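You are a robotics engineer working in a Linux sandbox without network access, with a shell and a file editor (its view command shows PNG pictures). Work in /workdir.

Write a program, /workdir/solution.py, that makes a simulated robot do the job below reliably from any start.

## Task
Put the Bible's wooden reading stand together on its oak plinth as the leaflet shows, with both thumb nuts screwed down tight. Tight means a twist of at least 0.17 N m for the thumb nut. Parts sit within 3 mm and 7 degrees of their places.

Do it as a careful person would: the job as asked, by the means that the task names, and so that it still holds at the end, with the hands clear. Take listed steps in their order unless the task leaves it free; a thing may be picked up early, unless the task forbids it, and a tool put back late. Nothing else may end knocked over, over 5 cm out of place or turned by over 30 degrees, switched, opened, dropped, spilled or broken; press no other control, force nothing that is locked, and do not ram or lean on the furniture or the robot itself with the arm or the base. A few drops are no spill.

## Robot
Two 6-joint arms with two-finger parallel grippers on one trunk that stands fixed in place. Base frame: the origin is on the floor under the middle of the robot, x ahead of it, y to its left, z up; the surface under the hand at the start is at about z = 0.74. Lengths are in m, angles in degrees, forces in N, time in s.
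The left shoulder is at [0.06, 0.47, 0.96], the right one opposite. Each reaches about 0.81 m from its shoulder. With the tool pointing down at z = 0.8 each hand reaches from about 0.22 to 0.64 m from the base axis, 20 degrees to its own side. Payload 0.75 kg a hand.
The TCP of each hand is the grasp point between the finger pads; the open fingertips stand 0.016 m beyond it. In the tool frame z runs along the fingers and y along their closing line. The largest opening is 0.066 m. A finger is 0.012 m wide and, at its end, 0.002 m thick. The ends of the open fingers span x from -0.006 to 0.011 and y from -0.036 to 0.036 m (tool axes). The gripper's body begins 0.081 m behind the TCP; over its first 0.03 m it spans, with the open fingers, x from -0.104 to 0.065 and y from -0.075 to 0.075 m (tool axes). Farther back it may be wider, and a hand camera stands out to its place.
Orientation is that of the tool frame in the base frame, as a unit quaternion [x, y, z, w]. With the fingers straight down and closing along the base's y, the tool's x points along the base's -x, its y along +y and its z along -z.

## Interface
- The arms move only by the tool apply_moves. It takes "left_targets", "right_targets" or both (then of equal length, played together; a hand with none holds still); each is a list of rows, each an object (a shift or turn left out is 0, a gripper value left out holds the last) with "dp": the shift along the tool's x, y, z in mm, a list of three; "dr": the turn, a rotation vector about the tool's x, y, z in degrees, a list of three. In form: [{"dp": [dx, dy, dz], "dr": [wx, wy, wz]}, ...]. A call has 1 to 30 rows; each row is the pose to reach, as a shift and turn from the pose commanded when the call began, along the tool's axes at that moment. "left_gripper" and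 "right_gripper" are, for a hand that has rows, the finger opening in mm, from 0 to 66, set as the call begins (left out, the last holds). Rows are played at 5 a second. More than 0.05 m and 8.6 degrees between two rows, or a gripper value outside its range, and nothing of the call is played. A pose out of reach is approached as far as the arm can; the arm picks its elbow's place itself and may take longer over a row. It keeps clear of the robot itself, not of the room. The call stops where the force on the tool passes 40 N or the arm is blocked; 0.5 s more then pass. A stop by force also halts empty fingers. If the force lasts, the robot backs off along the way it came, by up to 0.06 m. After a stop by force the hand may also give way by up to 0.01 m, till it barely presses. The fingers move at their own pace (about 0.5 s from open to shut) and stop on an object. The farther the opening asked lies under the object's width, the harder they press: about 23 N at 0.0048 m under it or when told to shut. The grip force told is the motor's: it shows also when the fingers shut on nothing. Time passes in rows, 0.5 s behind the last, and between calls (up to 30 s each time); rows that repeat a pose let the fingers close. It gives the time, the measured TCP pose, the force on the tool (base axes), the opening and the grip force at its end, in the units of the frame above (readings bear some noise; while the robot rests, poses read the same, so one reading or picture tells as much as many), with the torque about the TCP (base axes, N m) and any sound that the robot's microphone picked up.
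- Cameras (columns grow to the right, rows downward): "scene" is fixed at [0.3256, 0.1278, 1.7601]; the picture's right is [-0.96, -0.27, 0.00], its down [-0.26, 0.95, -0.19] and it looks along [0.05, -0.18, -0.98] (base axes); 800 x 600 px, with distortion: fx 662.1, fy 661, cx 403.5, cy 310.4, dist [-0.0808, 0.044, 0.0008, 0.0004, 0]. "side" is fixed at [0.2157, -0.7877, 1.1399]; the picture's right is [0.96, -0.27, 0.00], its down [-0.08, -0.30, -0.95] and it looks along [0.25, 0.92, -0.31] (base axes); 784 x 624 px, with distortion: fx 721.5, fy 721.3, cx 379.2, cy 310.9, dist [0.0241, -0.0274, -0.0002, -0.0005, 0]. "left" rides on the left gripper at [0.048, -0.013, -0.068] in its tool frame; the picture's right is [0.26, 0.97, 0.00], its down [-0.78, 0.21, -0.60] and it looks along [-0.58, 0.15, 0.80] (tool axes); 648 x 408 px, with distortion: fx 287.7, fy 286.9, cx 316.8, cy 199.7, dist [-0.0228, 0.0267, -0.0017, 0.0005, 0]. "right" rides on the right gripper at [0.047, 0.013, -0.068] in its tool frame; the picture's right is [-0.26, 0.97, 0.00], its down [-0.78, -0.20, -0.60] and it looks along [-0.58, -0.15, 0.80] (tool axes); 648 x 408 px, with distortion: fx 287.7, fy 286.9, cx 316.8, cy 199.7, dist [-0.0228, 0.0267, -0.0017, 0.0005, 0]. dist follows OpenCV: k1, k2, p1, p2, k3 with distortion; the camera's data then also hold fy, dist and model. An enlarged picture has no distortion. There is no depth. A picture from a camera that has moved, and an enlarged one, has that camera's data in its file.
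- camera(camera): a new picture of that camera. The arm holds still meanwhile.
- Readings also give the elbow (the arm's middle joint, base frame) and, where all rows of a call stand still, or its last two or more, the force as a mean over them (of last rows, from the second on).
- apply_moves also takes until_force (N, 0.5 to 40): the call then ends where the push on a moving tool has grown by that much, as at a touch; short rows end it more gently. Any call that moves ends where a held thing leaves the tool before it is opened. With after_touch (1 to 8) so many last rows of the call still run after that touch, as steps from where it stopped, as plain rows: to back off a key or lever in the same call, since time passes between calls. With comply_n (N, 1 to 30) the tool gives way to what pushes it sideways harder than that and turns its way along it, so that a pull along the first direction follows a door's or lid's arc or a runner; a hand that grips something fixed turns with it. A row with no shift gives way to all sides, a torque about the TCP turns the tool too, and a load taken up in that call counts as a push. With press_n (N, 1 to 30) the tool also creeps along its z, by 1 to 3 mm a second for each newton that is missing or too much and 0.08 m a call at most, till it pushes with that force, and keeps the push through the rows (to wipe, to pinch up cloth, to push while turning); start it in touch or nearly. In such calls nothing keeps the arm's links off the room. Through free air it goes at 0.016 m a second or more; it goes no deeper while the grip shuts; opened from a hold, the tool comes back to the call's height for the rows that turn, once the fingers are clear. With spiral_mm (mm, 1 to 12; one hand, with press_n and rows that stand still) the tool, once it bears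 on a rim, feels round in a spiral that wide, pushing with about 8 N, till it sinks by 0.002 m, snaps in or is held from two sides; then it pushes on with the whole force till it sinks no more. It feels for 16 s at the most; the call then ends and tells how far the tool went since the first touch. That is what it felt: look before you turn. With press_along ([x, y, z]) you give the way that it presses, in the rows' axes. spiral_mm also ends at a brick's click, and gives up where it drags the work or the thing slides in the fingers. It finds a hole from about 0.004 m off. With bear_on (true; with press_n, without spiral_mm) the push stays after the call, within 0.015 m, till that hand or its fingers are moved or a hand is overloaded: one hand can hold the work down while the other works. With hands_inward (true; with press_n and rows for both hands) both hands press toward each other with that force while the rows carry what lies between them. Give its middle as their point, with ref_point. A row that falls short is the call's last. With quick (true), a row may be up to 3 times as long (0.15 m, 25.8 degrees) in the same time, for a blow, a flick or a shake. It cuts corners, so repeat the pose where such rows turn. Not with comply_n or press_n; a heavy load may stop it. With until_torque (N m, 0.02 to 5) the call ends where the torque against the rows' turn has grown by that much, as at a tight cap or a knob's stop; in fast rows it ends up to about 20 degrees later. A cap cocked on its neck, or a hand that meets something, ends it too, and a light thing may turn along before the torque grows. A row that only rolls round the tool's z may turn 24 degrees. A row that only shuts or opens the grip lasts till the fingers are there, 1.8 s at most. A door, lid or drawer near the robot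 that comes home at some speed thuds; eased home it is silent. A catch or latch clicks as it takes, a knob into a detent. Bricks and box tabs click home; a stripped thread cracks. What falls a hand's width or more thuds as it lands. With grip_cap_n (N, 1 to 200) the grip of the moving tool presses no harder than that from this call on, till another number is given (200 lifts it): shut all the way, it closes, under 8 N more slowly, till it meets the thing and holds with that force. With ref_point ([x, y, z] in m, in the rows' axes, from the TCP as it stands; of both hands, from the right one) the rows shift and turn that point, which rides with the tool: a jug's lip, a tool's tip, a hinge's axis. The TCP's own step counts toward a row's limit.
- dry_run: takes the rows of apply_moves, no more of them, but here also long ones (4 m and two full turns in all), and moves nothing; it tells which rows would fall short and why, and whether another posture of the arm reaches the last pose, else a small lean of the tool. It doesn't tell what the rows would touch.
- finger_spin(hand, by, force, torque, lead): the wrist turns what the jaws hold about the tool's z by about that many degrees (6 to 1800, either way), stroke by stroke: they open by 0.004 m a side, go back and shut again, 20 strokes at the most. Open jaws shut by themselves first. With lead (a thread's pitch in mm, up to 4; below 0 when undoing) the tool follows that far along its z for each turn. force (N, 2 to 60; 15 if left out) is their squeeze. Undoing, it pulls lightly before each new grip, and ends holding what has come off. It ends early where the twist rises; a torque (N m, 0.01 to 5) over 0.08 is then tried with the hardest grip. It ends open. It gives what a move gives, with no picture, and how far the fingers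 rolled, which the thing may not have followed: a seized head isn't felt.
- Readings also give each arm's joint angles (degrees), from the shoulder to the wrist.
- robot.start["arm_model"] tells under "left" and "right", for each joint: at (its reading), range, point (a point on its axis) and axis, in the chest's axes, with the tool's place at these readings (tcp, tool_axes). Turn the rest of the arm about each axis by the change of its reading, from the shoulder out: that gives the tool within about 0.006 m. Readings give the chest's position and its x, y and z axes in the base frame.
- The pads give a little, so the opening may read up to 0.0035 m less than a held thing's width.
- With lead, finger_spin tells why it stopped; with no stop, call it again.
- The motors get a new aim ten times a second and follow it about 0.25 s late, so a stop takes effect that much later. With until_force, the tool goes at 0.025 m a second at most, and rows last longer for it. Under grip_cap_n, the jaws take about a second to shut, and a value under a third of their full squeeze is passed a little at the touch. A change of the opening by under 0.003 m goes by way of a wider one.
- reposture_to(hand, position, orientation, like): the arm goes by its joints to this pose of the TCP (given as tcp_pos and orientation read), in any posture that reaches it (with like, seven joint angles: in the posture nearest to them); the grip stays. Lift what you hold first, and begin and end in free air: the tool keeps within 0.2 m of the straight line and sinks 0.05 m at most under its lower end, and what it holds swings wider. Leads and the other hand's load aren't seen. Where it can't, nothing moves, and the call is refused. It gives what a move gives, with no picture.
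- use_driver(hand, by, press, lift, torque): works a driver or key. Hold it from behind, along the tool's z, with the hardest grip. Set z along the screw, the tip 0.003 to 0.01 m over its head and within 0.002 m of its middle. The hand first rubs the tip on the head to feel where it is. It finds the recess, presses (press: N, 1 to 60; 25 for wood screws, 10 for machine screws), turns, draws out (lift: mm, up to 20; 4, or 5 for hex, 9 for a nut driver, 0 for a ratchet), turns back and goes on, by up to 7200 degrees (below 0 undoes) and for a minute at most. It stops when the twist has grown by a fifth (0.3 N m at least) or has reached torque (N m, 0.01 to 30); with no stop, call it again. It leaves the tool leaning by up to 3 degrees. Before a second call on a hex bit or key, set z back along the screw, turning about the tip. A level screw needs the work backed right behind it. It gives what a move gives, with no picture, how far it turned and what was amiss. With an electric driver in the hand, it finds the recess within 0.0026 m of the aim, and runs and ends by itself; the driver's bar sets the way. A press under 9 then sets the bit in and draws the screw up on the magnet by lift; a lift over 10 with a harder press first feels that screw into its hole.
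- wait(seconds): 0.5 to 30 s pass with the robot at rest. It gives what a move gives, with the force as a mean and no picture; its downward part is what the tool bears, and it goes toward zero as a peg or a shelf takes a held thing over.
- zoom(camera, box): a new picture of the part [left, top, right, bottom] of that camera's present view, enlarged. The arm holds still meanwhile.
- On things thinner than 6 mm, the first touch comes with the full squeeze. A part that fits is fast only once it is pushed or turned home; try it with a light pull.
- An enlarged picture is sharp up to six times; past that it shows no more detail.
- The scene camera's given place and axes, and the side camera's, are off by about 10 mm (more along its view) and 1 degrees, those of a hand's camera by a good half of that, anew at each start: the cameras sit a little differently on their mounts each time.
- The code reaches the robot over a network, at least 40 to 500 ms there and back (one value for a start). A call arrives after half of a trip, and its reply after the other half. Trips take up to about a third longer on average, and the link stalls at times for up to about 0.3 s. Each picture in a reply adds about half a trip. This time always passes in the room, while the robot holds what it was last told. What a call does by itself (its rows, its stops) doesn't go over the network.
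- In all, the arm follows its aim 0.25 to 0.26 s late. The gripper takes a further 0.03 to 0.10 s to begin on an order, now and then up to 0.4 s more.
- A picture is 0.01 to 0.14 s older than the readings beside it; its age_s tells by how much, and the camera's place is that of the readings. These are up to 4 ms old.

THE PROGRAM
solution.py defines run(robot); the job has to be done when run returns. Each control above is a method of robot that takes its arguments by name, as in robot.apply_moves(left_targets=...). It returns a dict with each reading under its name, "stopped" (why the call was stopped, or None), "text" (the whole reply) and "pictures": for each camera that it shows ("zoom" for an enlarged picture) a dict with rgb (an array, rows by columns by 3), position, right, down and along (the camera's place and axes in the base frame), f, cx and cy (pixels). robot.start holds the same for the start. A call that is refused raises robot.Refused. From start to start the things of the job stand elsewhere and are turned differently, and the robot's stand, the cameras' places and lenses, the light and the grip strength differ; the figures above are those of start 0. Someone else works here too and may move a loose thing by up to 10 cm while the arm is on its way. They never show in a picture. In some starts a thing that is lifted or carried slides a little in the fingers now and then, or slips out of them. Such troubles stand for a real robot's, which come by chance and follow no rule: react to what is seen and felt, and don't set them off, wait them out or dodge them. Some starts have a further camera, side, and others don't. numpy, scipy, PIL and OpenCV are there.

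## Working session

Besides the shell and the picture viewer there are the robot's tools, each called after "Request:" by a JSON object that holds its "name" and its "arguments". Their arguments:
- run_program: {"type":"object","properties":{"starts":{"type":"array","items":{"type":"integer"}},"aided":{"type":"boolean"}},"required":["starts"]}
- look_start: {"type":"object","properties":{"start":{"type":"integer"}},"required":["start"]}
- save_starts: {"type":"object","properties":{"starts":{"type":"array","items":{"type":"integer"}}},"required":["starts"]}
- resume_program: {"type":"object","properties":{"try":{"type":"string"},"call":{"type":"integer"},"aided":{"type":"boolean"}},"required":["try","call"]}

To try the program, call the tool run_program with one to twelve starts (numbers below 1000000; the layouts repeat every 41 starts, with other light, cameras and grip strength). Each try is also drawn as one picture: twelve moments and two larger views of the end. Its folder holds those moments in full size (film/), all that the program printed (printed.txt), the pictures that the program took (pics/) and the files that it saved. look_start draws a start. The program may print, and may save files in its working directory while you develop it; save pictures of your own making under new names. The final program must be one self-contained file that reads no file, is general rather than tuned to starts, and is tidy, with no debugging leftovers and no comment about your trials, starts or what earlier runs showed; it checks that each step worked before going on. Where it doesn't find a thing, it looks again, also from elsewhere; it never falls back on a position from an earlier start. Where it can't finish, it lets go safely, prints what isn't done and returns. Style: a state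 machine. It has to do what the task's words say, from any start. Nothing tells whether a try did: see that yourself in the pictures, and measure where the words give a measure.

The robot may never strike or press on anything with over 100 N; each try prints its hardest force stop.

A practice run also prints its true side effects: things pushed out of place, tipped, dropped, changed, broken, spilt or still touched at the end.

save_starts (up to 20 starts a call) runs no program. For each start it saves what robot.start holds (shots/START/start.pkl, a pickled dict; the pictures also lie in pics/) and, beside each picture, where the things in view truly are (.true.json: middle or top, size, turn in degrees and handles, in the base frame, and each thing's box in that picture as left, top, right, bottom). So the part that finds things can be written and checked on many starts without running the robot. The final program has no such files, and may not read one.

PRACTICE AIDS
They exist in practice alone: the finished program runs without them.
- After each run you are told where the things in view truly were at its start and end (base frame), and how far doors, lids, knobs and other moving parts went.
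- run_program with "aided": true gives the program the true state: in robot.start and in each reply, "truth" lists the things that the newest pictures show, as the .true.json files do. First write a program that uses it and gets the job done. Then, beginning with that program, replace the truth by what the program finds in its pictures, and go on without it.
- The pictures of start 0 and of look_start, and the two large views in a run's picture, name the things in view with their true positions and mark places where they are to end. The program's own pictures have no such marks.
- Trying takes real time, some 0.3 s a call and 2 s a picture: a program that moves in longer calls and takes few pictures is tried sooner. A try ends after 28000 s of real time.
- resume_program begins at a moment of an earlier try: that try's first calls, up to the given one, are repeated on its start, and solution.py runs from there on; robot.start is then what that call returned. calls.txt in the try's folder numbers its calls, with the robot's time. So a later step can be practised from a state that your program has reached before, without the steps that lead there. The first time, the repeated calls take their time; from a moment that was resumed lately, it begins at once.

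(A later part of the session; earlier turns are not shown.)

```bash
                    floor = footprint((outline + steps[:, None]).reshape(-1, 3), 0.02)
                    return hold, poses, floor | footprint(outline + moves[k], 0.035)
    return None
E
cat > src/i_moves.py <<'E'


# ------------------------------------------------------------------- moves

class Trouble(Exception):
    """A step did not come out as it should."""


class Hands:
    """The moves of the job, each guided by the hand's camera and checked."""

    def __init__(self, world):
        self.world = world

    def holding(self, arm):
        return arm.grasp is not None and -5 * MM < arm.opening - arm.grasp.width < 3.5 * MM

    def expect(self, arm, stopped=None):
        load = self.world.load(arm)
        if load and not self.holding(arm):
            raise Trouble(f"the {load.kind.name} is no longer in the {arm.name} hand")
        if stopped:
            raise Trouble(f"the {arm.name} arm was {stopped}")

    def move(self, arm, pose, pace=0.5, **options):
        self.expect(arm, arm.move(pose, pace, **options))

    def see(self, arm, thing, above=False):
        if not self.world.look(arm, thing, above):
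            raise Trouble(f"the {arm.name} camera does not show the {thing.kind.name} where it should be")

    def travel(self, arm, target, opening=None):
        """Goes to a pose: up till there is room, across, and down."""
        world, load = self.world, self.world.load(arm)
        room = Room(world, hands=[world.other(arm)])
        points = hand_points(max(arm.opening, opening or 0))
        if load:
            points = np.vstack([points, carry(load.local, load.shape.skin(8 * MM))])

        def above(pose):
            heights = [raised(pose, height) for height in np.arange(0, 0.3, 0.01)]
            return next((each for each in heights if room.roomy(each, points)), pose)

        rise, end = above(arm.pose), above(target)
        first, last = arm.joints_for(rise), arm.joints_for(end)
        for lift in np.arange(0, 36, 5) * DEG:
            lifted = np.array([0, -lift, 0, 0, lift, 0])
            crossing = [first, first + lifted, last + lifted, last]
            samples = np.vstack([np.linspace(a, b, 2 + int(np.abs(b - a)[:5].max() / (1.5 * DEG) + abs(b - a)[5] / (8 * DEG)))
                                 for a, b in zip(crossing, crossing[1:])])
            if min(room.gap(carry(arm.pose_at(joints), points), ROOMY) for joints in samples) > 0.7 * ROOMY:
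                break
        if apart(arm.pose, rise)[0] > 5 * MM:
            self.move(arm, rise, 0.7)
        self.expect(arm, arm.follow(crossing[1:] if lift else [last], 0.8 if load else 1.0, opening=opening))
        if apart(end, target)[0] > 5 * MM:
            self.move(arm, target, 0.6)

    def retire(self, arm):
        if apart(arm.pose, arm.rest)[0] > 0.03:
            self.travel(arm, arm.rest)

    def home_in(self, arm, pose, tolerance, tries=3):
        """Repeats the aim at a pose till the soft joints have come that near to it."""
        for _ in range(tries):
            if length(arm.pose[:3, 3] - pose[:3, 3]) < tolerance:
                break
            self.expect(arm, arm.play([arm.joints_for(pose)] * 2))

    def close_on(self, thing, hold, start=0.06):
        """Brings the open hand to a hold on a thing and shuts it; gives the thing's pose in the hand."""
        arm, tool = hold.arm, hold.way @ hold.grasp.pose
        self.travel(arm, backed(thing.pose @ tool, start), hold.grasp.opening)
        for back in (0.022, 0.008):
            self.see(arm, thing)
            self.move(arm, backed(thing.pose @ tool, back), 0.4)
        for back in (0.004, 0.001):
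            self.expect(arm, arm.play([arm.joints_for(backed(thing.pose @ tool, back))] * 2))
        self.home_in(arm, thing.pose @ tool, 1.8 * MM, 2)
        if apart(arm.pose, thing.pose @ tool)[0] > 5 * MM:
            raise Trouble(f"the {arm.name} hand does not get to the {thing.kind.name}")
        arm.grasp = hold.grasp
        arm.grip(0)
        if not self.holding(arm):
            raise Trouble(f"the {arm.name} hand has not got the {thing.kind.name}")
        off = inverse(thing.pose @ tool) @ arm.pose
        return inverse(hold.grasp.pose @ frame(turn(turn_vector(off[:3, :3]) * EY), off[:3, 3] * (1, 0, 1)))

    def let_go(self, arm, back=0.05):
        arm.grip(arm.grasp.opening)
        arm.grasp = None
        self.move(arm, backed(arm.pose, back), 0.3)

    def pick(self, thing, hold):
        local = self.close_on(thing, hold)
        thing.carrier, thing.local, thing.freedom = hold.arm, local, IN_HAND
        self.move(hold.arm, raised(hold.arm.pose, thing.kind.entry + 0.015), 0.2)
        self.see(hold.arm, thing)

    def hand_over(self, thing, pose, taker):
        giver = thing.carrier
        self.travel(giver, pose @ inverse(thing.local))
        self.see(giver, thing)
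        local = self.close_on(thing, taker, 0.08)
        thing.carrier, thing.local = taker.arm, local
        self.let_go(giver, 0.09)
        taker.arm.grip(0)
        self.expect(taker.arm)
        self.retire(giver)
        self.see(taker.arm, thing)

    def lower(self, thing, goal, heights, learn=0.0):
        """Leads a held part through these heights over its goal; tells at what height it ended."""
        arm = thing.carrier
        path = [arm.joints_for(raised(goal, height) @ inverse(thing.local)) for height in heights]
        self.expect(arm, arm.play(path + path[-1:], learn))
        return thing.pose[2, 3] - goal[2, 3]

    def lay_down(self, thing, goal):
        arm = thing.carrier
        self.travel(arm, raised(goal, 0.02) @ inverse(thing.local))
        self.see(arm, thing)
        self.lower(thing, goal, (0.012, 0.008), 0.6)
        self.lower(thing, goal, (0.005, 0.002, -0.001))
        flat = flat_pose(*thing.pose[:2, 3], goal[2, 3], heading((thing.pose @ inverse(goal))[:3, 0]))
        thing.carrier, thing.local, thing.freedom = None, flat @ frame(goal[:3, :3]), ON_TABLE
        self.let_go(arm)
        self.see(arm, thing)

    def insert(self, thing, plinth, seat):
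        """Puts a held part down into its seat on the plinth, and tries anew where it does not go in."""
        arm, entry = thing.carrier, thing.kind.entry
        self.travel(arm, raised(plinth.pose @ seat, entry + 0.02) @ inverse(thing.local))
        self.see(arm, plinth, thing.kind.seen_from_above)
        for aside in np.array([(0, 0), (0, 0), (1.2, 0), (-0.6, 1), (-0.6, -1)]) * MM:
            self.move(arm, raised(plinth.pose @ seat, entry + 0.009) @ inverse(thing.local), 0.3)
            self.see(arm, plinth, thing.kind.seen_from_above)
            goal = shift(*aside) @ plinth.pose @ seat
            for height in (6, 4.5, 3, 2.5, 2, 2):
                self.lower(thing, goal, [entry + height * MM], 0.6)
                if height <= 3 and length(thing.pose[:2, 3] - goal[:2, 3]) < 0.7 * MM:
                    break
            if self.sink(thing, goal):
                self.see(arm, plinth)
                if misfit(thing, plinth.pose @ seat) < 1.3:
                    return
            self.move(arm, raised(arm.pose, goal[2, 3] + entry + 0.009 - thing.pose[2, 3]), 0.25)
        raise Trouble(f"the {thing.kind.name} does not go into its place")

    def sink(self, thing, goal):
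        """Lowers a part from just over its seat, feeling for the way in where it lands on the rim."""
        entry = thing.kind.entry
        for top in np.arange(entry + 2 * MM, 0, -7 * MM):
            bottom = max(top - 7 * MM, -2.5 * MM)
            height = self.lower(thing, goal, np.linspace(top, bottom, 4)[1:])
            if height > max(bottom + 3 * MM, 2 * MM):
                if thing.kind is nut_kind:
                    return self.lower(thing, goal, (-3 * MM, -4 * MM)) < 2.2 * MM
                self.lower(thing, goal, [height - MM])
                thing.carrier.feel_in(7, 3.5)
                self.expect(thing.carrier)
                return thing.pose[2, 3] - goal[2, 3] < 3 * MM
        return self.lower(thing, goal, [-3 * MM]) < 2.5 * MM

    def slide(self, plinth, hold, poses):
        """Pinches the plinth's end and draws it over the table through these poses."""
        arm, tool = hold.arm, hold.way @ hold.grasp.pose
        self.close_on(plinth, hold)
        height = arm.pose[2, 3]
        for pose in poses:
            target = pose @ tool
            target[2, 3] = height
            start, count = arm.pose, 1 + int(apart(arm.pose, target)[0] / 0.05)
            for k in range(count):
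                before = arm.pose
                self.move(arm, between(start, target, (k + 1) / count), 0.25)
                plinth.put(shift(*(arm.pose - before)[:2, 3]) @ plinth.pose)
                self.see(arm, plinth, above=True)
        self.let_go(arm)
        self.see(arm, plinth, above=True)

    def screw(self, arm, nut, seat):
        """Turns a nut that sits on its stud down stroke by stroke; gives the twist that it ends with."""
        grasp, plinth = nut_kind.grasps[0], nut.carrier
        start, end = 165 * DEG * arm.side, -165 * DEG * arm.side
        highest, twist = nut.local[2, 3], 0.0
        for stroke in range(16):
            self.expect(arm, arm.roll(start, opening=None) if False else arm.roll(start))
            if stroke % 2 == 0:
                self.see(arm, nut)
                if stroke == 4 and nut.local[2, 3] > max(highest - 1.2 * MM, seat[2, 3] + 3 * MM):
                    raise Trouble("the thumb nut does not take on its thread")
            centred = frame(DOWN, carry(plinth.pose, (*seat[:2, 3], max(nut.local[2, 3], seat[2, 3]) + grasp.pose[2, 3])))
            joints = np.r_[arm.joints_for(centred)[:5], start]
            for _ in range(3):
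                if apart(arm.pose, arm.pose_at(joints))[0] > 1.5 * MM:
                    self.expect(arm, arm.play([joints] * 2))
            arm.grasp = grasp
            arm.grip(0)
            if not self.holding(arm):
                raise Trouble("the fingers do not find the thumb nut")
            if arm.roll(end, 0.9 * MM, until_torque=0.16):
                twist = max(twist, self.tighten(arm, end))
            nut.local = raised(nut.local, -min(0.9 * MM, max(0, nut.local[2, 3] - seat[2, 3])))
            arm.grip(0.036)
            if twist > TIGHT:
                break
        self.let_go(arm, 0.03)
        return twist

    def tighten(self, arm, end):
        """Turns on in small steps till the twist is ample or the pads slip; gives the most that it read."""
        peak = 0.0
        for _ in range(12):
            if peak > AMPLE or abs(arm.joints[5]) > abs(end) + 4 * DEG:
                break
            arm.roll(arm.command[5] - arm.side * 4 * DEG)
            peak = max(peak, arm.twist)
            if peak > TIGHT and arm.twist < peak - 0.1:
                break
        return peak - WRIST_FRICTION


# Twists in N m: what the job asks with a margin, the reading to stop at, and the wrist's own share in it.
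TIGHT, AMPLE, WRIST_FRICTION = 0.2, 0.33, 0.06


def misfit(thing, goal):
    """How far a part is from its goal, with 1 for 2.2 mm or 5 degrees."""
    off = inverse(goal) @ thing.pose
    axis = {nut_kind: EZ, peg_kind: EZ, rail_kind: EX}.get(thing.kind)
    if axis is None:
        angle = min(apart(way, off)[1] for way in thing.kind.alike)
    else:
        cosine = axis @ off[:3, :3] @ axis
        angle = np.arccos(np.clip(abs(cosine) if thing.kind is rail_kind else cosine, -1, 1))
    lever = np.linalg.norm(thing.shape.skin(), axis=1).max()
    return max(length(off[:3, 3]) / (2.2 * MM), angle / min(5 * DEG, 3 * MM / lever * 1.3))
E
sed -i 's/self.expect(arm, arm.roll(start, opening=None) if False else arm.roll(start))/self.expect(arm, arm.roll(start))/' src/i_moves.py
cat > src/j_job.py <<'E'


# ------------------------------------------------------- the state machine

TRIES = 7
ON_STUD = ((0.5, 0.5, 3), (1, 1, 0))
SEATED = ((0.6, 0.6, 0.6), (0.6, 0.6, 0.4))


class Job:
    """Each state is a method that does one thing and gives the next state."""

    def __init__(self, robot):
        self.world = World(robot)
        self.hands = Hands(self.world)
        self.seated, self.tight = {}, set()
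        self.step = self.part = self.plan = self.spot = self.way = None
        self.keep_free = np.zeros(MAP_SIZE, bool)
        self.troubles, self.ready, self.reason = 0, False, None

    def run(self, state):
        while state:
            try:
                state = state()
            except (Trouble, self.world.robot.Refused) as trouble:
                print("Trouble:", trouble)
                self.troubles, self.reason = self.troubles + 1, trouble
                state = self.recover if self.troubles < TRIES else self.give_up if self.troubles == TRIES else self.report

    @property
    def plinth(self):
        return self.world.all(plinth_kind)[0]

    def seat(self):
        """Where the present step puts its part on the plinth; a nut only gets to its thread's start."""
        kind, seat = STEPS[self.step]
        return raised(seat, NUT_TRAVEL) if kind is nut_kind else seat

    def wake(self):
        for arm in self.world.arms:
            arm.follow([arm.joints_for(raised(arm.pose, max(0, 1.03 - arm.pose[2, 3]))), arm.joints_for(arm.rest)])
        return self.survey

    def survey(self):
        world = self.world
        Finder(world, world.scene_view()).take_stock()
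        anchors = world.all(plinth_kind) + world.all(block_kind)
        if anchors:
            world.calibrate_scene(anchors)
        views = [(world.scene, world.hiding())]
        for arm, places in ((world.left, [(0.36, 0.2)]), (world.right, [(0.36, -0.15), (0.3, -0.42)])):
            for place in places:
                arm.follow([arm.joints_for(frame(DOWN, (*place, 1.0)))])
                if arm.mat is None and not world.calibrate(arm):
                    print(f"The {arm.name} camera's place on its mount is taken as told.")
                for radius in (70, 24):
                    world.look(arm, radius=radius)
                Finder(world, world.view, arm).take_stock()
                views.append((world.view, world.hiding(arm)))
            arm.follow([arm.joints_for(arm.rest)])
        for view, hiding in views:
            world.clutter.carve(view, world.things, hiding)
        if any(world.missing(kind) for kind in NEEDED):
            raise Trouble("not all parts are in sight")
        return self.make_way

    def make_way(self):
        """Plans the plinth's way into reach, and has the loose parts that lie on it moved aside."""
        world = self.world
        if stretch(world.right, self.plinth.pose) < 0.555:
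            self.ready, self.keep_free = True, footprint(self.plinth.points(), 0.03)
            return self.choose
        self.way = way_of_plinth(world)
        if not self.way:
            raise Trouble("there is no free way for the plinth")
        self.keep_free = self.way[2]
        in_way = [thing for thing in world.things if thing.carrier is None and thing.kind in NEEDED
                  and thing is not self.plinth and self.keep_free[cells(thing.points())].any()]
        self.part = min(in_way, key=lambda thing: -thing.pose[0, 3], default=None)
        return self.route if self.part else self.slide

    def slide(self):
        self.hands.retire(self.world.left)
        self.hands.slide(self.plinth, *self.way[:2])
        self.progress()
        return self.make_way

    def choose(self):
        """Takes the leaflet's next step and the part for it."""
        self.step = next((k for k in range(len(STEPS)) if k not in self.seated), None)
        loose = next((k for k in self.seated if STEPS[k][0] is nut_kind and k not in self.tight), None)
        if loose is not None:
            self.step, self.part = loose, self.seated[loose]
            return self.screw
        if self.step is None:
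            return self.inspect
        parts = [thing for thing in self.world.all(STEPS[self.step][0]) if thing not in self.seated.values()]
        goal = (self.plinth.pose @ self.seat())[:3, 3]
        self.part = min(parts, key=lambda thing: (not isinstance(thing.carrier, Arm), length(thing.pose[:3, 3] - goal)))
        return self.route

    def route(self):
        """Decides what is next for the part: into a hand, into the other, onto the table or into its seat."""
        world, part = self.world, self.part
        held = isinstance(part.carrier, Arm)
        if held:
            starts = [Hold(0.0, part.carrier, part.carrier.grasp.moved_to(inverse(part.local)), np.eye(4))]
        else:
            room = Room(world, without=[part])
            starts = sorted((hold for arm in world.arms for hold in holds(arm, room, part.kind, part.pose)),
                            key=lambda hold: hold.cost)
        if not starts:
            raise Trouble(f"no hand can get at the {part.kind.name}")
        self.plan = self.spot = None
        if self.ready:
            upright = part.kind is ledge_kind or (part.kind is nut_kind and part.pose[2, 2] > 0.3)
            self.plan = Router(world, part, self.plinth.pose @ self.seat()).plan(starts, 0 if upright else 2)
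        if not self.plan:
            self.plan, self.spot = resting_place(world, part, starts, self.keep_free)
        if not self.plan:
            raise Trouble(f"there is no way on for the {part.kind.name}")
        return self.pick if not held else self.hand_over if self.plan.taker else self.insert if self.spot is None else self.lay_down

    def pick(self):
        self.hands.retire(self.world.other(self.plan.hold.arm))
        self.hands.pick(self.part, self.plan.hold)
        return self.route

    def hand_over(self):
        self.hands.hand_over(self.part, self.plan.pose, self.plan.taker)
        return self.route

    def lay_down(self):
        self.hands.lay_down(self.part, self.spot @ self.plan.pose)
        return self.route if self.ready else self.make_way

    def insert(self):
        part, arm = self.part, self.part.carrier
        self.hands.insert(part, self.plinth, self.seat() @ self.plan.pose)
        if part.kind is nut_kind:
            part.attach(self.plinth, ON_STUD)
            self.seated[self.step] = part
            arm.grip(0.036)
            arm.grasp = None
            return self.screw
        part.attach(self.plinth, ASKEW)
        self.hands.let_go(arm)
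        self.hands.see(arm, part, above=True)
        return self.check

    def screw(self):
        world, nut = self.world, self.part
        tool = frame(DOWN, nut.pose[:3, 3] + nut_kind.grasps[0].pose[:3, 3])
        arm = min(world.arms, key=lambda arm: length(arm.shoulder - tool[:3, 3]))
        if length(arm.pose[:3, 3] - tool[:3, 3]) > 0.01:
            self.hands.retire(world.other(arm))
            self.hands.travel(arm, raised(tool, 0.03), 0.04)
            self.hands.see(arm, nut)
            self.hands.move(arm, frame(DOWN, nut.pose[:3, 3] + nut_kind.grasps[0].pose[:3, 3]), 0.3)
        twist = self.hands.screw(arm, nut, STEPS[self.step][1])
        self.hands.see(arm, nut)
        if twist < TIGHT:
            raise Trouble(f"the thumb nut takes a twist of only {twist:.2f} N m")
        print(f"The thumb nut is tight at {twist:.2f} N m.")
        self.tight.add(self.step)
        return self.check

    def check(self):
        part, seat = self.part, STEPS[self.step][1]
        if misfit(part, self.plinth.pose @ seat) > 1:
            self.tight.discard(self.step)
            raise Trouble(f"the {part.kind.name} does not sit in its place")
        part.freedom, self.seated[self.step] = SEATED, part
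        self.progress()
        return self.choose

    def progress(self):
        self.troubles = 0

    def inspect(self):
        for arm in self.world.arms:
            self.hands.retire(arm)
        return self.report

    def recover(self):
        return self.give_up

    def give_up(self):
        return self.report

    def report(self):
        undone = [STEPS[k][0].name for k in range(len(STEPS))
                  if k not in self.seated or (STEPS[k][0] is nut_kind and k not in self.tight)]
        print(f"Not done: {', '.join(undone)} ({self.reason})." if undone else "The reading stand is together.")


def run(robot):
    job = Job(robot)
    job.run(job.wake)
E
cat > dev/t13.py <<'E'
from lib import *
from lay import things
import time
KD={'oak plinth':plinth_kind,**{k.name:k for k in(ledge_kind,nut_kind,side_kind,rail_kind,peg_kind,block_kind,cradle_kind)}}
class Rb:
    Refused=KeyError
    def __init__(s,st): s.start=st
    def camera(s,camera): return {'pictures':s.start['pictures']}
def make(s):
    st=pickle.load(open(f'/workdir/shots/{s}/start.pkl','rb')); job=Job(Rb(st)); w=job.world
    for t in things(s):
        if t['name'] in KD: w.add(KD[t['name']],tpose(t,t['name']!='round rail'))
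    if not w.all(block_kind):
        sd=max(w.all(side_kind),key=lambda t:-t.pose[1,3]); w.add(block_kind,sd.pose@shift(-.065,0,-.006))
    for t in w.things:
        if t.kind in(side_kind,peg_kind): t.attach(w.all(block_kind)[0],IN_SEAT)
        if t.kind is rail_kind and t.pose[2,3]>.755 and w.all(cradle_kind): t.attach(w.all(cradle_kind)[0],IN_SEAT)
    v=w.scene_view(); sl=Slack(v.pose[:3,3],10,1); v.slacks=[sl]; fit([(v,[Body(t.shape,t.pose) for t in w.things]+w.hiding())],30)
    w.clutter.carve(v,w.things,[])
    X,Y=CELL_PLACES[...,0],CELL_PLACES[...,1]; edge=X[w.clutter.floor].min()
    m=(X>edge+.01)&(((X<.53)&(Y<.29))|((X<.66)&(Y>-.3)&(Y<.29)))
    w.clutter.floor|=m; w.clutter.heights[m]=0; w.clutter.heights[(Y>.29)&(X<.68)]=np.minimum(w.clutter.heights[(Y>.29)&(X<.68)],.09)*((Y>.34)[(Y>.29)&(X<.68)])
    return job
def hd(h):
    return '%s[%s t%d c%.1f]'%(h.arm.name[0],' '.join('%d'%x for x in carry(h.grasp.pose,(.0035,0,.008))/MM),np.degrees(np.arccos(-h.grasp.pose[2,2])),h.cost)
if __name__=='__main__':
  for s in map(int,sys.argv[1:]):
    job=make(s); w=job.world; st=job.make_way; o=''; T0=time.time()
    if any(w.missing(k) for k in NEEDED): print(s,'missing',[k.name for k in NEEDED if w.missing(k)]); continue
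    try:
      for it in range(150):
        n=st.__name__; p=job.part; t0=time.time()
        if n=='slide': job.plinth.put(job.way[1][-1]); o+=' SLIDE%s'%(job.plinth.pose[:2,3].round(2)); st=job.make_way
        elif n=='pick': h=job.plan.hold; p.carrier,p.local=h.arm,inverse(h.grasp.pose); h.arm.grasp=h.grasp; h.arm.joints=h.arm.joints_for(frame(DOWN,(.35,.3*h.arm.side,1))); o+='\n   %s %s'%(p.kind.name.split()[-1 if p.kind is not ledge_kind else 0],hd(h)); st=job.route
        elif n=='hand_over': h=job.plan.taker; p.carrier,p.local=h.arm,inverse(h.grasp.pose); h.arm.grasp=h.grasp; o+=' >%s %.1f'%(hd(h),job.plan.cost); st=job.route
        elif n=='lay_down': p.carrier,p.local=None,job.spot; o+=' lay%s'%job.spot[:2,3].round(2); st=job.route if job.ready else job.make_way
        elif n=='insert': p.carrier,p.local=job.plinth,STEPS[job.step][1]; job.seated[job.step]=p; job.tight.add(job.step); o+=' in %.1f'%job.plan.cost; st=job.choose
        elif n=='inspect': break
        else: st=st()
        if time.time()-t0>3: o+=' (%s %.0fs)'%(n,time.time()-t0)
    except Trouble as e: o+=' TROUBLE %s'%e
    print(s,'%.0fs'%(time.time()-T0),o if len(sys.argv)<5 else ' '.join(x if 'TROUBLE' in x or 'SLIDE' in x else x.split()[0]+':'+''.join(c[0] for c in x.replace('>',' ').split() if c[:2] in('l[','r['))+('_' if 'lay' in x else '') for x in o.split('\n') if x.strip()))
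E
cd dev; time python3 t13.py 0 4 11
```

```text
0 9s 
   ledge r[-3 0 10 t0 c0.0] lay[ 0.39 -0.43]
   nut r[-3 0 12 t0 c0.0] lay[ 0.39 -0.49] SLIDE[ 0.4  -0.21]
   ledge r[-3 0 10 t0 c0.0] in 0.6
   nut r[-3 0 12 t0 c0.1] in 0.1
   nut r[-3 0 12 t0 c0.0] in 0.1
   side l[0 -15 32 t36 c2.4] >r[0 22 90 t11 c1.5] 1.5 in 0.6
   side l[0 -13 52 t36 c1.7] >r[0 22 90 t24 c1.9] 1.9 in 0.7
   rail l[0 0 -1 t0 c0.0] >r[-30 0 -1 t0 c1.9] 2.2 in 0.4
   rail l[0 0 -1 t0 c0.0] >r[-30 0 -1 t0 c1.9] 2.2 in 0.4
   rail r[3 0 0 t29 c2.4] in 0.7
   peg l[-1 0 23 t48 c0.9] in 1.7
   peg l[1 0 53 t35 c3.8] >r[1 0 23 t48 c1.6] 1.9 in 1.1
4 2s 
   ledge r[-3 0 10 t0 c0.0] lay[ 0.39 -0.59]
   nut r[-3 0 12 t0 c0.0] lay[ 0.33 -0.12] SLIDE[ 0.46 -0.3 ]
   ledge r[-3 0 10 t0 c0.0] in 0.6
   nut r[-3 0 12 t0 c0.0] in 0.1
   nut r[-3 0 12 t0 c0.0] in 0.1 TROUBLE no hand can get at the notched side
11 14s  TROUBLE there is no free way for the plinth
real	0m30.661s
user	0m30.446s
sys	0m0.414s
```

```bash
cd /workdir; ls; wc -l src/*.py dev/*.py
```

```text
dev
dump.py
pics
runs
shots
solution.py
src
start0
   101 src/a_geom.py
   116 src/b_shape.py
   246 src/c_parts.py
   302 src/d_fit.py
   207 src/e_arm.py
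   192 src/f_world.py
   159 src/g_find.py
   241 src/h_plan.py
   238 src/i_moves.py
   199 src/j_job.py
    70 dev/aid.py
    25 dev/exp1.py
    22 dev/exp2.py
    22 dev/exp3.py
    19 dev/exp4.py
    20 dev/exp5.py
    18 dev/exp6.py
    42 dev/exp7.py
    29 dev/exp8.py
    42 dev/exp9.py
    40 dev/kin0.py
    16 dev/lay.py
    43 dev/lib.py
     8 dev/m.py
    62 dev/mot0.py
    37 dev/pfit.py
    21 dev/plot.py
    42 dev/shapes.py
    11 dev/t1.py
    38 dev/t10.py
    18 dev/t11.py
    23 dev/t12.py
    42 dev/t13.py
    19 dev/t2.py
    23 dev/t3.py
     9 dev/t4.py
    30 dev/t5.py
    35 dev/t6.py
    13 dev/t7.py
    30 dev/t8.py
    12 dev/t9.py
  2882 total
```

```bash
cd /workdir; cat src/a_geom.py src/b_shape.py src/c_parts.py
```

```text
import copy
import functools
import itertools
from collections import namedtuple

import cv2
import numpy as np
from scipy.spatial import ConvexHull
from scipy.spatial.transform import Rotation

MM = 0.001
DEG = np.pi / 180
EX, EY, EZ = np.eye(3)
TABLE = 0.74


# ---------------------------------------------------------------- geometry

def frame(rotation=None, place=(0, 0, 0)):
    pose = np.eye(4)
    if rotation is not None:
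        pose[:3, :3] = rotation
    pose[:3, 3] = place
    return pose


def shift(x=0.0, y=0.0, z=0.0):
    return frame(None, (x, y, z))


def turn(vector):
    return Rotation.from_rotvec(vector).as_matrix()


def turn_vector(rotation):
    return Rotation.from_matrix(rotation).as_rotvec()


def spin(axis, angle, about=(0, 0, 0)):
    """The motion that turns by an angle round an axis through a point."""
    rotation = turn(np.asarray(axis, float) * angle)
    return frame(rotation, about - rotation @ about)


def inverse(pose):
    return frame(pose[:3, :3].T, -pose[:3, :3].T @ pose[:3, 3])


def carry(pose, points):
    return np.asarray(points, float) @ pose[:3, :3].T + pose[:3, 3]


def unit(vectors):
    vectors = np.asarray(vectors, float)
    return vectors / (np.linalg.norm(vectors, axis=-1, keepdims=True) + 1e-12)


def length(vector):
    return float(np.linalg.norm(vector))


def wrap(angle, period=2 * np.pi):
    return (angle + period / 2) % period - period / 2


def heading(vector):
    return float(np.arctan2(vector[1], vector[0]))


def flat_pose(x, y, z, yaw):
    return frame(turn(EZ * yaw), (x, y, z))


def between(a, b, share):
    rotation = a[:3, :3] @ turn(share * turn_vector(a[:3, :3].T @ b[:3, :3]))
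    return frame(rotation, a[:3, 3] + share * (b[:3, 3] - a[:3, 3]))


def apart(a, b):
    """Distance and angle between two poses."""
    return length(a[:3, 3] - b[:3, 3]), length(turn_vector(a[:3, :3].T @ b[:3, :3]))


def difference(a, b):
    """The shift and the turn, along the base's axes, that lead from pose b to pose a."""
    return np.r_[a[:3, 3] - b[:3, 3], turn_vector(a[:3, :3] @ b[:3, :3].T)]


def raised(pose, height):
    return shift(z=height) @ pose


def backed(pose, distance):
    """A tool pose drawn back along the fingers."""
    return pose @ shift(z=-distance)


def across(axis):
    """Two unit vectors at right angles to an axis and to each other."""
    first = unit(np.cross(axis, EX if abs(axis[0]) < 0.8 else EY))
    return first, np.cross(axis, first)


# ------------------------------------------------------------------ shapes

MAT, OAK, WALNUT, BRASS, WHITE, BLACK = range(6)
# Each material as (log red/green, log green/blue, log brightness).
COLOURS = np.array([(-0.14, 0.03, 0.0), (0.28, 0.45, 0.0), (0.33, 0.2, -0.55),
                    (0.2, 0.95, 0.0), (0.0, 0.0, 0.35), (-0.02, -0.03, -0.95)])


class Shape:
    """A thing as convex solids, which hide what is behind, and as edges. Built in mm."""

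    def __init__(self, material):
        self.material = material
        self.solids, self.cones = [], []
        self.points, self.tangents, self.pits = (np.zeros((0, 3)) for _ in range(3))

    def solid(self, corners, material=None):
        corners = np.asarray(corners, float) * MM
        planes = np.unique(ConvexHull(corners).equations.round(7), axis=0)
        middle = corners.mean(0)
        radius = np.linalg.norm(corners - middle, axis=1).max()
        self.solids.append((planes, middle, radius, material or self.material, corners))

    def edge(self, points, tangents, pits):
        self.points = np.vstack([self.points, points * MM])
        self.tangents = np.vstack([self.tangents, np.broadcast_to(tangents, points.shape)])
        self.pits = np.vstack([self.pits, np.broadcast_to(pits, points.shape)])

    def line(self, a, b, pit=(0, 0, 0), spacing=2.5):
        """A straight edge; pit points to its darker side where it is the rim of a hollow."""
        a, b = np.array(a, float), np.array(b, float)
        count = max(1, round(length(b - a) / spacing))
        self.edge(a + np.outer((np.arange(count) + 0.5) / count, b - a), unit(b - a), pit)

    def ring(self, centre, axis, radius, pit=False):
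        u, v = across(axis)
        angles = np.linspace(0, 2 * np.pi, max(16, round(radius * 3)), endpoint=False)
        out = np.outer(np.cos(angles), u) + np.outer(np.sin(angles), v)
        self.edge(centre + radius * out, np.cross(axis, out), -out * pit)

    def box(self, low, high):
        (x0, y0, z0), (x1, y1, z1) = low, high
        outline = [(x0, y0), (x1, y0), (x1, y1), (x0, y1)]
        self.solid([(x, y, z) for x, y in outline for z in (z0, z1)])
        for a, b in zip(outline, outline[1:] + outline[:1]):
            self.line((*a, z0), (*b, z0))
            self.line((*a, z1), (*b, z1))
            self.line((*a, z0), (*a, z1))

    def plate(self, outline, half):
        """The edges of a (y, z) outline drawn out along x."""
        for a, b in zip(outline, outline[1:] + outline[:1]):
            self.line((-half, *a), (-half, *b))
            self.line((half, *a), (half, *b))
            self.line((-half, *a), (half, *a))

    def slot(self, x, y, z, half_x, half_y):
        outline = [(-half_x, -half_y), (half_x, -half_y), (half_x, half_y), (-half_x, half_y)]
        for a, b in zip(outline, outline[1:] + outline[:1]):
            inward = -unit((a[0] + b[0], a[1] + b[1], 0))
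            self.line((x + a[0], y + a[1], z), (x + b[0], y + b[1], z), inward)

    def turned(self, foot, axis, profile, material=None, rings=()):
        """A round body from (place along the axis, radius) pairs."""
        u, v = across(axis)
        angles = np.arange(16) * np.pi / 8
        out = np.outer(np.cos(angles), u) + np.outer(np.sin(angles), v)
        for (s0, r0), (s1, r1) in zip(profile, profile[1:]):
            a, b = foot + axis * s0, foot + axis * s1
            if s1 > s0:
                self.solid(np.vstack([a + r0 * out, b + r1 * out]), material)
                self.cones.append((a * MM, b * MM, r0 * MM, r1 * MM))
        for s, radius in profile:
            if s in rings:
                self.ring(foot + axis * s, axis, radius)

    @functools.cache
    def skin(self, spacing=2 * MM):
        """Points all over the faces of the solids."""
        points = []
        for *_, corners in self.solids:
            for face in corners[ConvexHull(corners).simplices]:
                sides = np.linalg.norm(np.roll(face, 1, axis=0) - np.roll(face, 2, axis=0), axis=1)
                apex, a, b = np.roll(face, -sides.argmin(), axis=0)
                base = np.linspace(a, b, 2 + int(sides.min() / spacing))
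                points.append(np.linspace(base, apex, 2 + int(sides.max() / spacing)).reshape(-1, 3))
        points = np.vstack(points)
        kept = np.unique(np.round(points / (0.7 * spacing)), axis=0, return_index=True)[1]
        return np.vstack([points[kept]] + [solid[-1] for solid in self.solids if len(solid[-1]) <= 12])

    def distance(self, points):
        """About how far the nearest of these points lies outside the solids."""
        return min((points @ planes[:, :3].T + planes[:, 3]).max(1).min() for planes, *_ in self.solids)

    def edges(self, eye):
        """Points, tangents and pit sides of all edges, with the outlines seen from eye."""
        points, tangents = [self.points], [self.tangents]
        for a, b, r0, r1 in self.cones:
            height, axis = length(b - a), unit(b - a)
            level = (eye - a) @ axis
            out = eye - a - level * axis
            cosine = (r0 + (r1 - r0) * level / height) / (length(out) + 1e-9)
            if abs(cosine) > 0.95:
                continue
            count = max(1, round(height / min(3 * MM, max(1.2 * MM, height / 20))))
            shares = (np.arange(count) + 0.5) / count
            for sign in (1, -1):
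                way = cosine * unit(out) + sign * np.sqrt(1 - cosine ** 2) * np.cross(axis, unit(out))
                start, end = a + r0 * way, b + r1 * way
                points.append(start + np.outer(shares, end - start))
                tangents.append(np.tile(unit(end - start), (count, 1)))
        points = np.vstack(points)
        pits = np.vstack([self.pits, np.zeros((len(points) - len(self.pits), 3))])
        return points, np.vstack(tangents), pits


STUDS = [(-102, -58), (102, -58)]
SLOTS = [(-85, 20), (85, 20)]
NOTCHES = [(-29, 42.3), (5, 76.3), (39, 110.3)]
PEG_HOLES = [-42, 42]
ORIGIN = np.zeros(3)


def plinth_shape():
    shape = Shape(OAK)
    shape.box((-120, -80, 0), (120, 80, 18))
    for x, y in SLOTS:
        shape.slot(x, y, 18, 7.0, 40.8)
    for x, y in STUDS:
        shape.turned(np.array([x, y, 0]), EZ, [(18, 2.8), (42, 2.8), (44, 1.8)], BRASS, rings=(44,))
    return shape


def ledge_shape():
    shape = Shape(WALNUT)
    shape.box((-120, -19, 0), (120, 19, 14))
    for x, _ in STUDS:
        shape.ring(np.array([x, 0, 14]), EZ, 4.5, pit=True)
    for x in PEG_HOLES:
        shape.ring(np.array([x, 0, 14]), EZ, 5.0, pit=True)
    return shape


def nut_shape():
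    shape = Shape(BRASS)
    shape.turned(ORIGIN, EZ, [(0, 7.5), (4, 7.5), (4, 12.2), (15, 12.2)], rings=(0, 4, 15))
    for z in (0, 15):
        shape.ring(z * EZ, EZ, 3.0, pit=True)
    return shape


def side_shape():
    shape = Shape(OAK)

    def piece(outline):
        shape.solid([(x, y, z) for x in (-6, 6) for y, z in outline])

    tooth = [(-55, 12), (-55, 33.5)]
    outline = [(40, 12), (40, 0), (-40, 0), (-40, 12)] + tooth
    piece([(y, z) for y in (-40, 40) for z in (0, 13)])
    for y, z in NOTCHES:
        front, back = [(y - 8, z + 9), (y - 5.7, z + 7)], [(y + 5.7, z + 19.5), (y + 8, z + 25)]
        piece(tooth + front + [(y - 5.7, 12)])
        piece([(y - 7, 12), (y - 7, z), (55, z), (55, 12)])
        outline += front + [(y - 5.7, z), (y + 5.7, z)] + back
        tooth = [(y + 5.7, 12)] + back
    horn = [(52, 140), (55, 140), (55, 12)]
    piece(tooth + horn)
    shape.plate(outline + horn, 6)
    return shape


def rail_shape():
    shape = Shape(WALNUT)
    end = [(77, 8), (79, 5), (91.5, 5), (93.5, 8), (104, 8), (106, 6.5)]
    shape.turned(ORIGIN, EX, [(-s, r) for s, r in end[::-1]] + end, rings=(-106, -93.5, -77, 77, 93.5, 106))
    return shape


def peg_shape():
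    shape = Shape(BRASS)
    profile = [(0, 3), (2, 3.9), (12, 3.9), (12, 6.4), (29, 6.4), (34, 4), (45, 4), (49.5, 6.4), (53, 6.4), (58, 3.3)]
    shape.turned(ORIGIN, EZ, profile, rings=(0, 12, 58))
    return shape


def block_shape():
    shape = Shape(WHITE)
    shape.box((-95, -55, 0), (95, 55, 18))
    return shape


def cradle_shape():
    shape = Shape(WHITE)
    shape.box((-60, -72, 0), (60, 72, 4))
    for low, high in ((-60, -48), (48, 60)):
        shape.solid([(x, y, z) for x in (low, high) for y in (-72, 72) for z in (0, 12)])
        for start, end in ((-72, -57), (-39, -9), (9, 39), (57, 72)):
            shape.box((low, start, 4), (high, end, 21))
    return shape


def finger_shape(opening):
    """Both fingers in the tool frame, at an opening in m."""
    return fingers_apart(round(opening / MM * 2) / 2)


@functools.cache
def fingers_apart(millimetres):
    shape = Shape(BLACK)
    for sign in (1, -1):
        def at(x, y, z):
            return x, sign * (y + millimetres / 2), z
        tip = [at(x, y, 16) for x in (8.5, -1.3) for y in (0, 1.6)]
        root = [at(x, y, -24) for x in (16.5, -15.5) for y in (3.8, 19.1)]
        shape.solid(tip + root)
        shape.solid(root + [at(x, y, z) for x, z in ((20, -35), (-23, -47)) for y in (4, 23)])
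        shape.solid([at(x, y, z) for x, z in ((20, -35), (27, -44), (31, -56), (28, -80), (-35, -80), (-23, -47))
                     for y in (5, 25)])
        for a, b in ((tip[0], tip[2]), (tip[0], tip[1]), (tip[1], root[1]), (tip[2], root[2])):
            shape.line(a, b, spacing=1.5 if b in tip else 3)
    return shape


def palm_shape():
    """The gripper's body, camera, housing and wrist in the tool frame."""
    shape = Shape(BLACK)
    for xs, ys, zs in (((-30, 30), (-75, 75), (-110, -72)), ((30, 66), (-26, 26), (-104, -74)),
                       ((-116, -30), (-26, 26), (-142, -81)), ((-30, 30), (-30, 30), (-230, -110))):
        shape.solid([(x, y, z) for x in xs for y in ys for z in zs])
    return shape


def link_shape():
    shape = Shape(BLACK)
    shape.turned(ORIGIN, EZ, [(-45, 45), (345, 45)])
    return shape


def nominal_mount(side):
    """The hand camera's pose in the tool frame; side is 1 for the left hand, -1 for the right."""
    axes = np.array([(0.2559 * side, 0.9667, 0), (-0.7757, 0.2053 * side, -0.5967), (-0.5769, 0.1529 * side, 0.8025)])
    return frame(turn(turn_vector(axes.T)), (0.0475, -0.0127 * side, -0.0675))


PLINTH, LEDGE, NUT, SIDE, RAIL, PEG = (
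    plinth_shape(), ledge_shape(), nut_shape(), side_shape(), rail_shape(), peg_shape())
BLOCK, CRADLE, PALM, LINK = block_shape(), cradle_shape(), palm_shape(), link_shape()


# ------------------------------------------------------------------ grasps

class Grasp:
    """A pose of the tool in a part's frame, given by where the fingertips' middle goes (mm)."""

    def __init__(self, tips, approach, closing, width, cost, room=9, off_axis=3.5):
        rotation = np.array([np.cross(closing, approach), closing, approach]).T
        self.pose = frame(rotation, (np.asarray(tips, float) - rotation @ (off_axis, 0, 16)) * MM)
        self.width, self.cost = width * MM, cost
        self.opening = min(width + 2 * room, 66) * MM

    def moved_to(self, pose):
        grasp = copy.copy(self)
        grasp.pose, grasp.cost = pose, 0.0
        return grasp


def leaning(degrees, way):
    """The direction that leans from straight down towards a level one."""
    return np.sin(degrees * DEG) * way - np.cos(degrees * DEG) * EZ


def plinth_grasps():
    return [Grasp((end * 105.7, y, 10), leaning(tilt, EY), sign * EX, 28.7, abs(tilt) / 20 + abs(y) / 40, room=3.5)
            for end in (1, -1) for y in (-2, 20, 42) for tilt in range(-48, 49, 12) for sign in (1, -1)]


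def ledge_grasps():
    return [Grasp((x, 0, 2.8 + abs(tilt) / 12), leaning(tilt, EX), EY, 38, abs(tilt) / 15 + abs(x) / 15, off_axis=0)
            for x in (0, -20, 20) for tilt in range(-45, 46, 15)]


def nut_grasps():
    upright = [Grasp((0, 0, 4.5), -EZ, EY, 24, 0, off_axis=0)]
    slanted = [Grasp(9.5 * EZ + 4 * leaning(tilt, EX), leaning(tilt, EX), EY, 24, 1 + min(abs(tilt), 180 - abs(tilt)) / 20)
               for tilt in (-135, -155, 180, 155, 135, -90, 90, -45, -25, 25, 45)]
    return upright + slanted


def side_grasps():
    spots = [(-38, 30), (-15, 32), (-13, 52), (15, 35), (15, 55), (22, 74), (22, 90), (42, 50), (42, 75), (44, 98)]
    grasps = []
    for sign in (1, -1):
        for y, z in spots:
            for tilt in range(-180, 180, 12):
                way = leaning(tilt, EY)
                cost = np.hypot(y - 10, (z - 60) / 2) / 25 + min(abs(tilt), 60) / 60
                grasps.append(Grasp((0, y, z) + 8 * way, way, sign * EX, 12, cost, room=10))
        for face in (1, -1):
            for tilt in range(-40, 41, 20):
                way = face * np.cos(tilt * DEG) * EX + np.sin(tilt * DEG) * EZ
                tips = (face * (3.5 - abs(tilt) / 14), 32.85, 88 + tilt / 10)
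                grasps.append(Grasp(tips, way, sign * EY, 44.3, 4 + abs(tilt) / 20, room=3))
    return [grasp for grasp in grasps if PALM.distance(carry(inverse(grasp.pose), SIDE.skin(6 * MM))) > 7 * MM]


def rail_grasps():
    return [Grasp((x, 0, abs(tilt) / 12 - depth), leaning(tilt, EX), EY, 16, cost + abs(tilt) / 20 + abs(x) / 20, room=8)
            for x in (0, -30, 30, -65, 65) for tilt in range(-45, 46, 15) for depth, cost in ((9, 0), (5.5, 0.5))]


def peg_grasps():
    body = [Grasp(height * EZ + depth * leaning(tilt, EX), leaning(tilt, EX), EY, 12.8,
                  cost + abs(abs(tilt) - 30) / 40, room=8)
            for tilt in (0, 20, 35, 48, 58, 75, 90, 110, 130, -20, -35, -48, -58, -75, -90, -110, -130)
            for height, depth, cost in ((22.5, 6, 0), (21, 3.5, 1))]
    head = [Grasp(51.5 * EZ + 5 * leaning(tilt, EX), leaning(tilt, EX), EY, 12.8, 3 + abs(tilt) / 60, room=8)
            for tilt in (0, 20, 35, 48, 60, 90, -20, -35, -48, -60, -90)]
    return body + head


def turns(axis, count):
    return [spin(axis, 2 * np.pi * k / count) for k in range(count)]


def lying(axis, degrees, height):
    return shift(z=height * MM) @ spin(axis, degrees * DEG)


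class Kind:
    """A kind of thing: its grasps, the turns that leave it alike, and the ways it can rest."""

    def __init__(self, name, shape, grasps=(), alike=(np.eye(4),), rests=(np.eye(4),), entry=0,
                 seen_from_above=False, seats=()):
        self.name, self.shape, self.grasps, self.alike, self.rests = name, shape, grasps, alike, rests
        self.seats = seats  # the kinds that it holds ready, and where
        self.entry = entry * MM  # how far above its place it first meets its counterpart
        self.seen_from_above = seen_from_above  # whether it shows past the hand that holds it


plinth_kind = Kind("plinth", PLINTH, plinth_grasps())
ledge_kind = Kind("ledge bar", LEDGE, ledge_grasps(), turns(EZ, 2), entry=26, seen_from_above=True)
nut_kind = Kind("thumb nut", NUT, nut_grasps(), turns(EZ, 12), [np.eye(4), lying(EX, 180, 15)], entry=4.5)
side_kind = Kind("notched side", SIDE, side_grasps(), entry=12, seen_from_above=True,
                 rests=[lying(EY, way, 6) @ shift(z=-0.06) for way in (90, -90)])
rail_kind = Kind("round rail", RAIL, rail_grasps(), [a @ b for a in turns(EX, 24) for b in turns(EZ, 2)],
                 [lying(EX, 0, 8)], entry=20, seen_from_above=True)
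peg_kind = Kind("page peg", PEG, peg_grasps(), turns(EZ, 24), [lying(EY, 90, 6.4) @ shift(z=-0.029)], entry=12)
block_kind = Kind("parts block", BLOCK, seats=[(side_kind, shift(x * MM, 0, 6 * MM)) for x in (65, 5)]
                  + [(peg_kind, shift(-60 * MM, y * MM, 6 * MM)) for y in (28, -28)])
cradle_kind = Kind("rail cradle", CRADLE, seats=[(rail_kind, shift(0, y * MM, 20 * MM)) for y in (-48, 0, 48)])

NEEDED = {plinth_kind: 1, ledge_kind: 1, nut_kind: 2, side_kind: 2, rail_kind: 3, peg_kind: 2}
# The leaflet's steps: what goes where on the plinth.
STEPS = ([(ledge_kind, shift(0, STUDS[0][1] * MM, 18 * MM))]
         + [(nut_kind, shift(x * MM, y * MM, 32 * MM)) for x, y in STUDS]
         + [(side_kind, shift(x * MM, y * MM, 6 * MM)) for x, y in SLOTS]
         + [(rail_kind, shift(0, (SLOTS[0][1] + y) * MM, (z + 11) * MM)) for y, z in NOTCHES]
         + [(peg_kind, shift(x * MM, STUDS[0][1] * MM, 20 * MM)) for x in PEG_HOLES])
NUT_TRAVEL = 7.5 * MM
```

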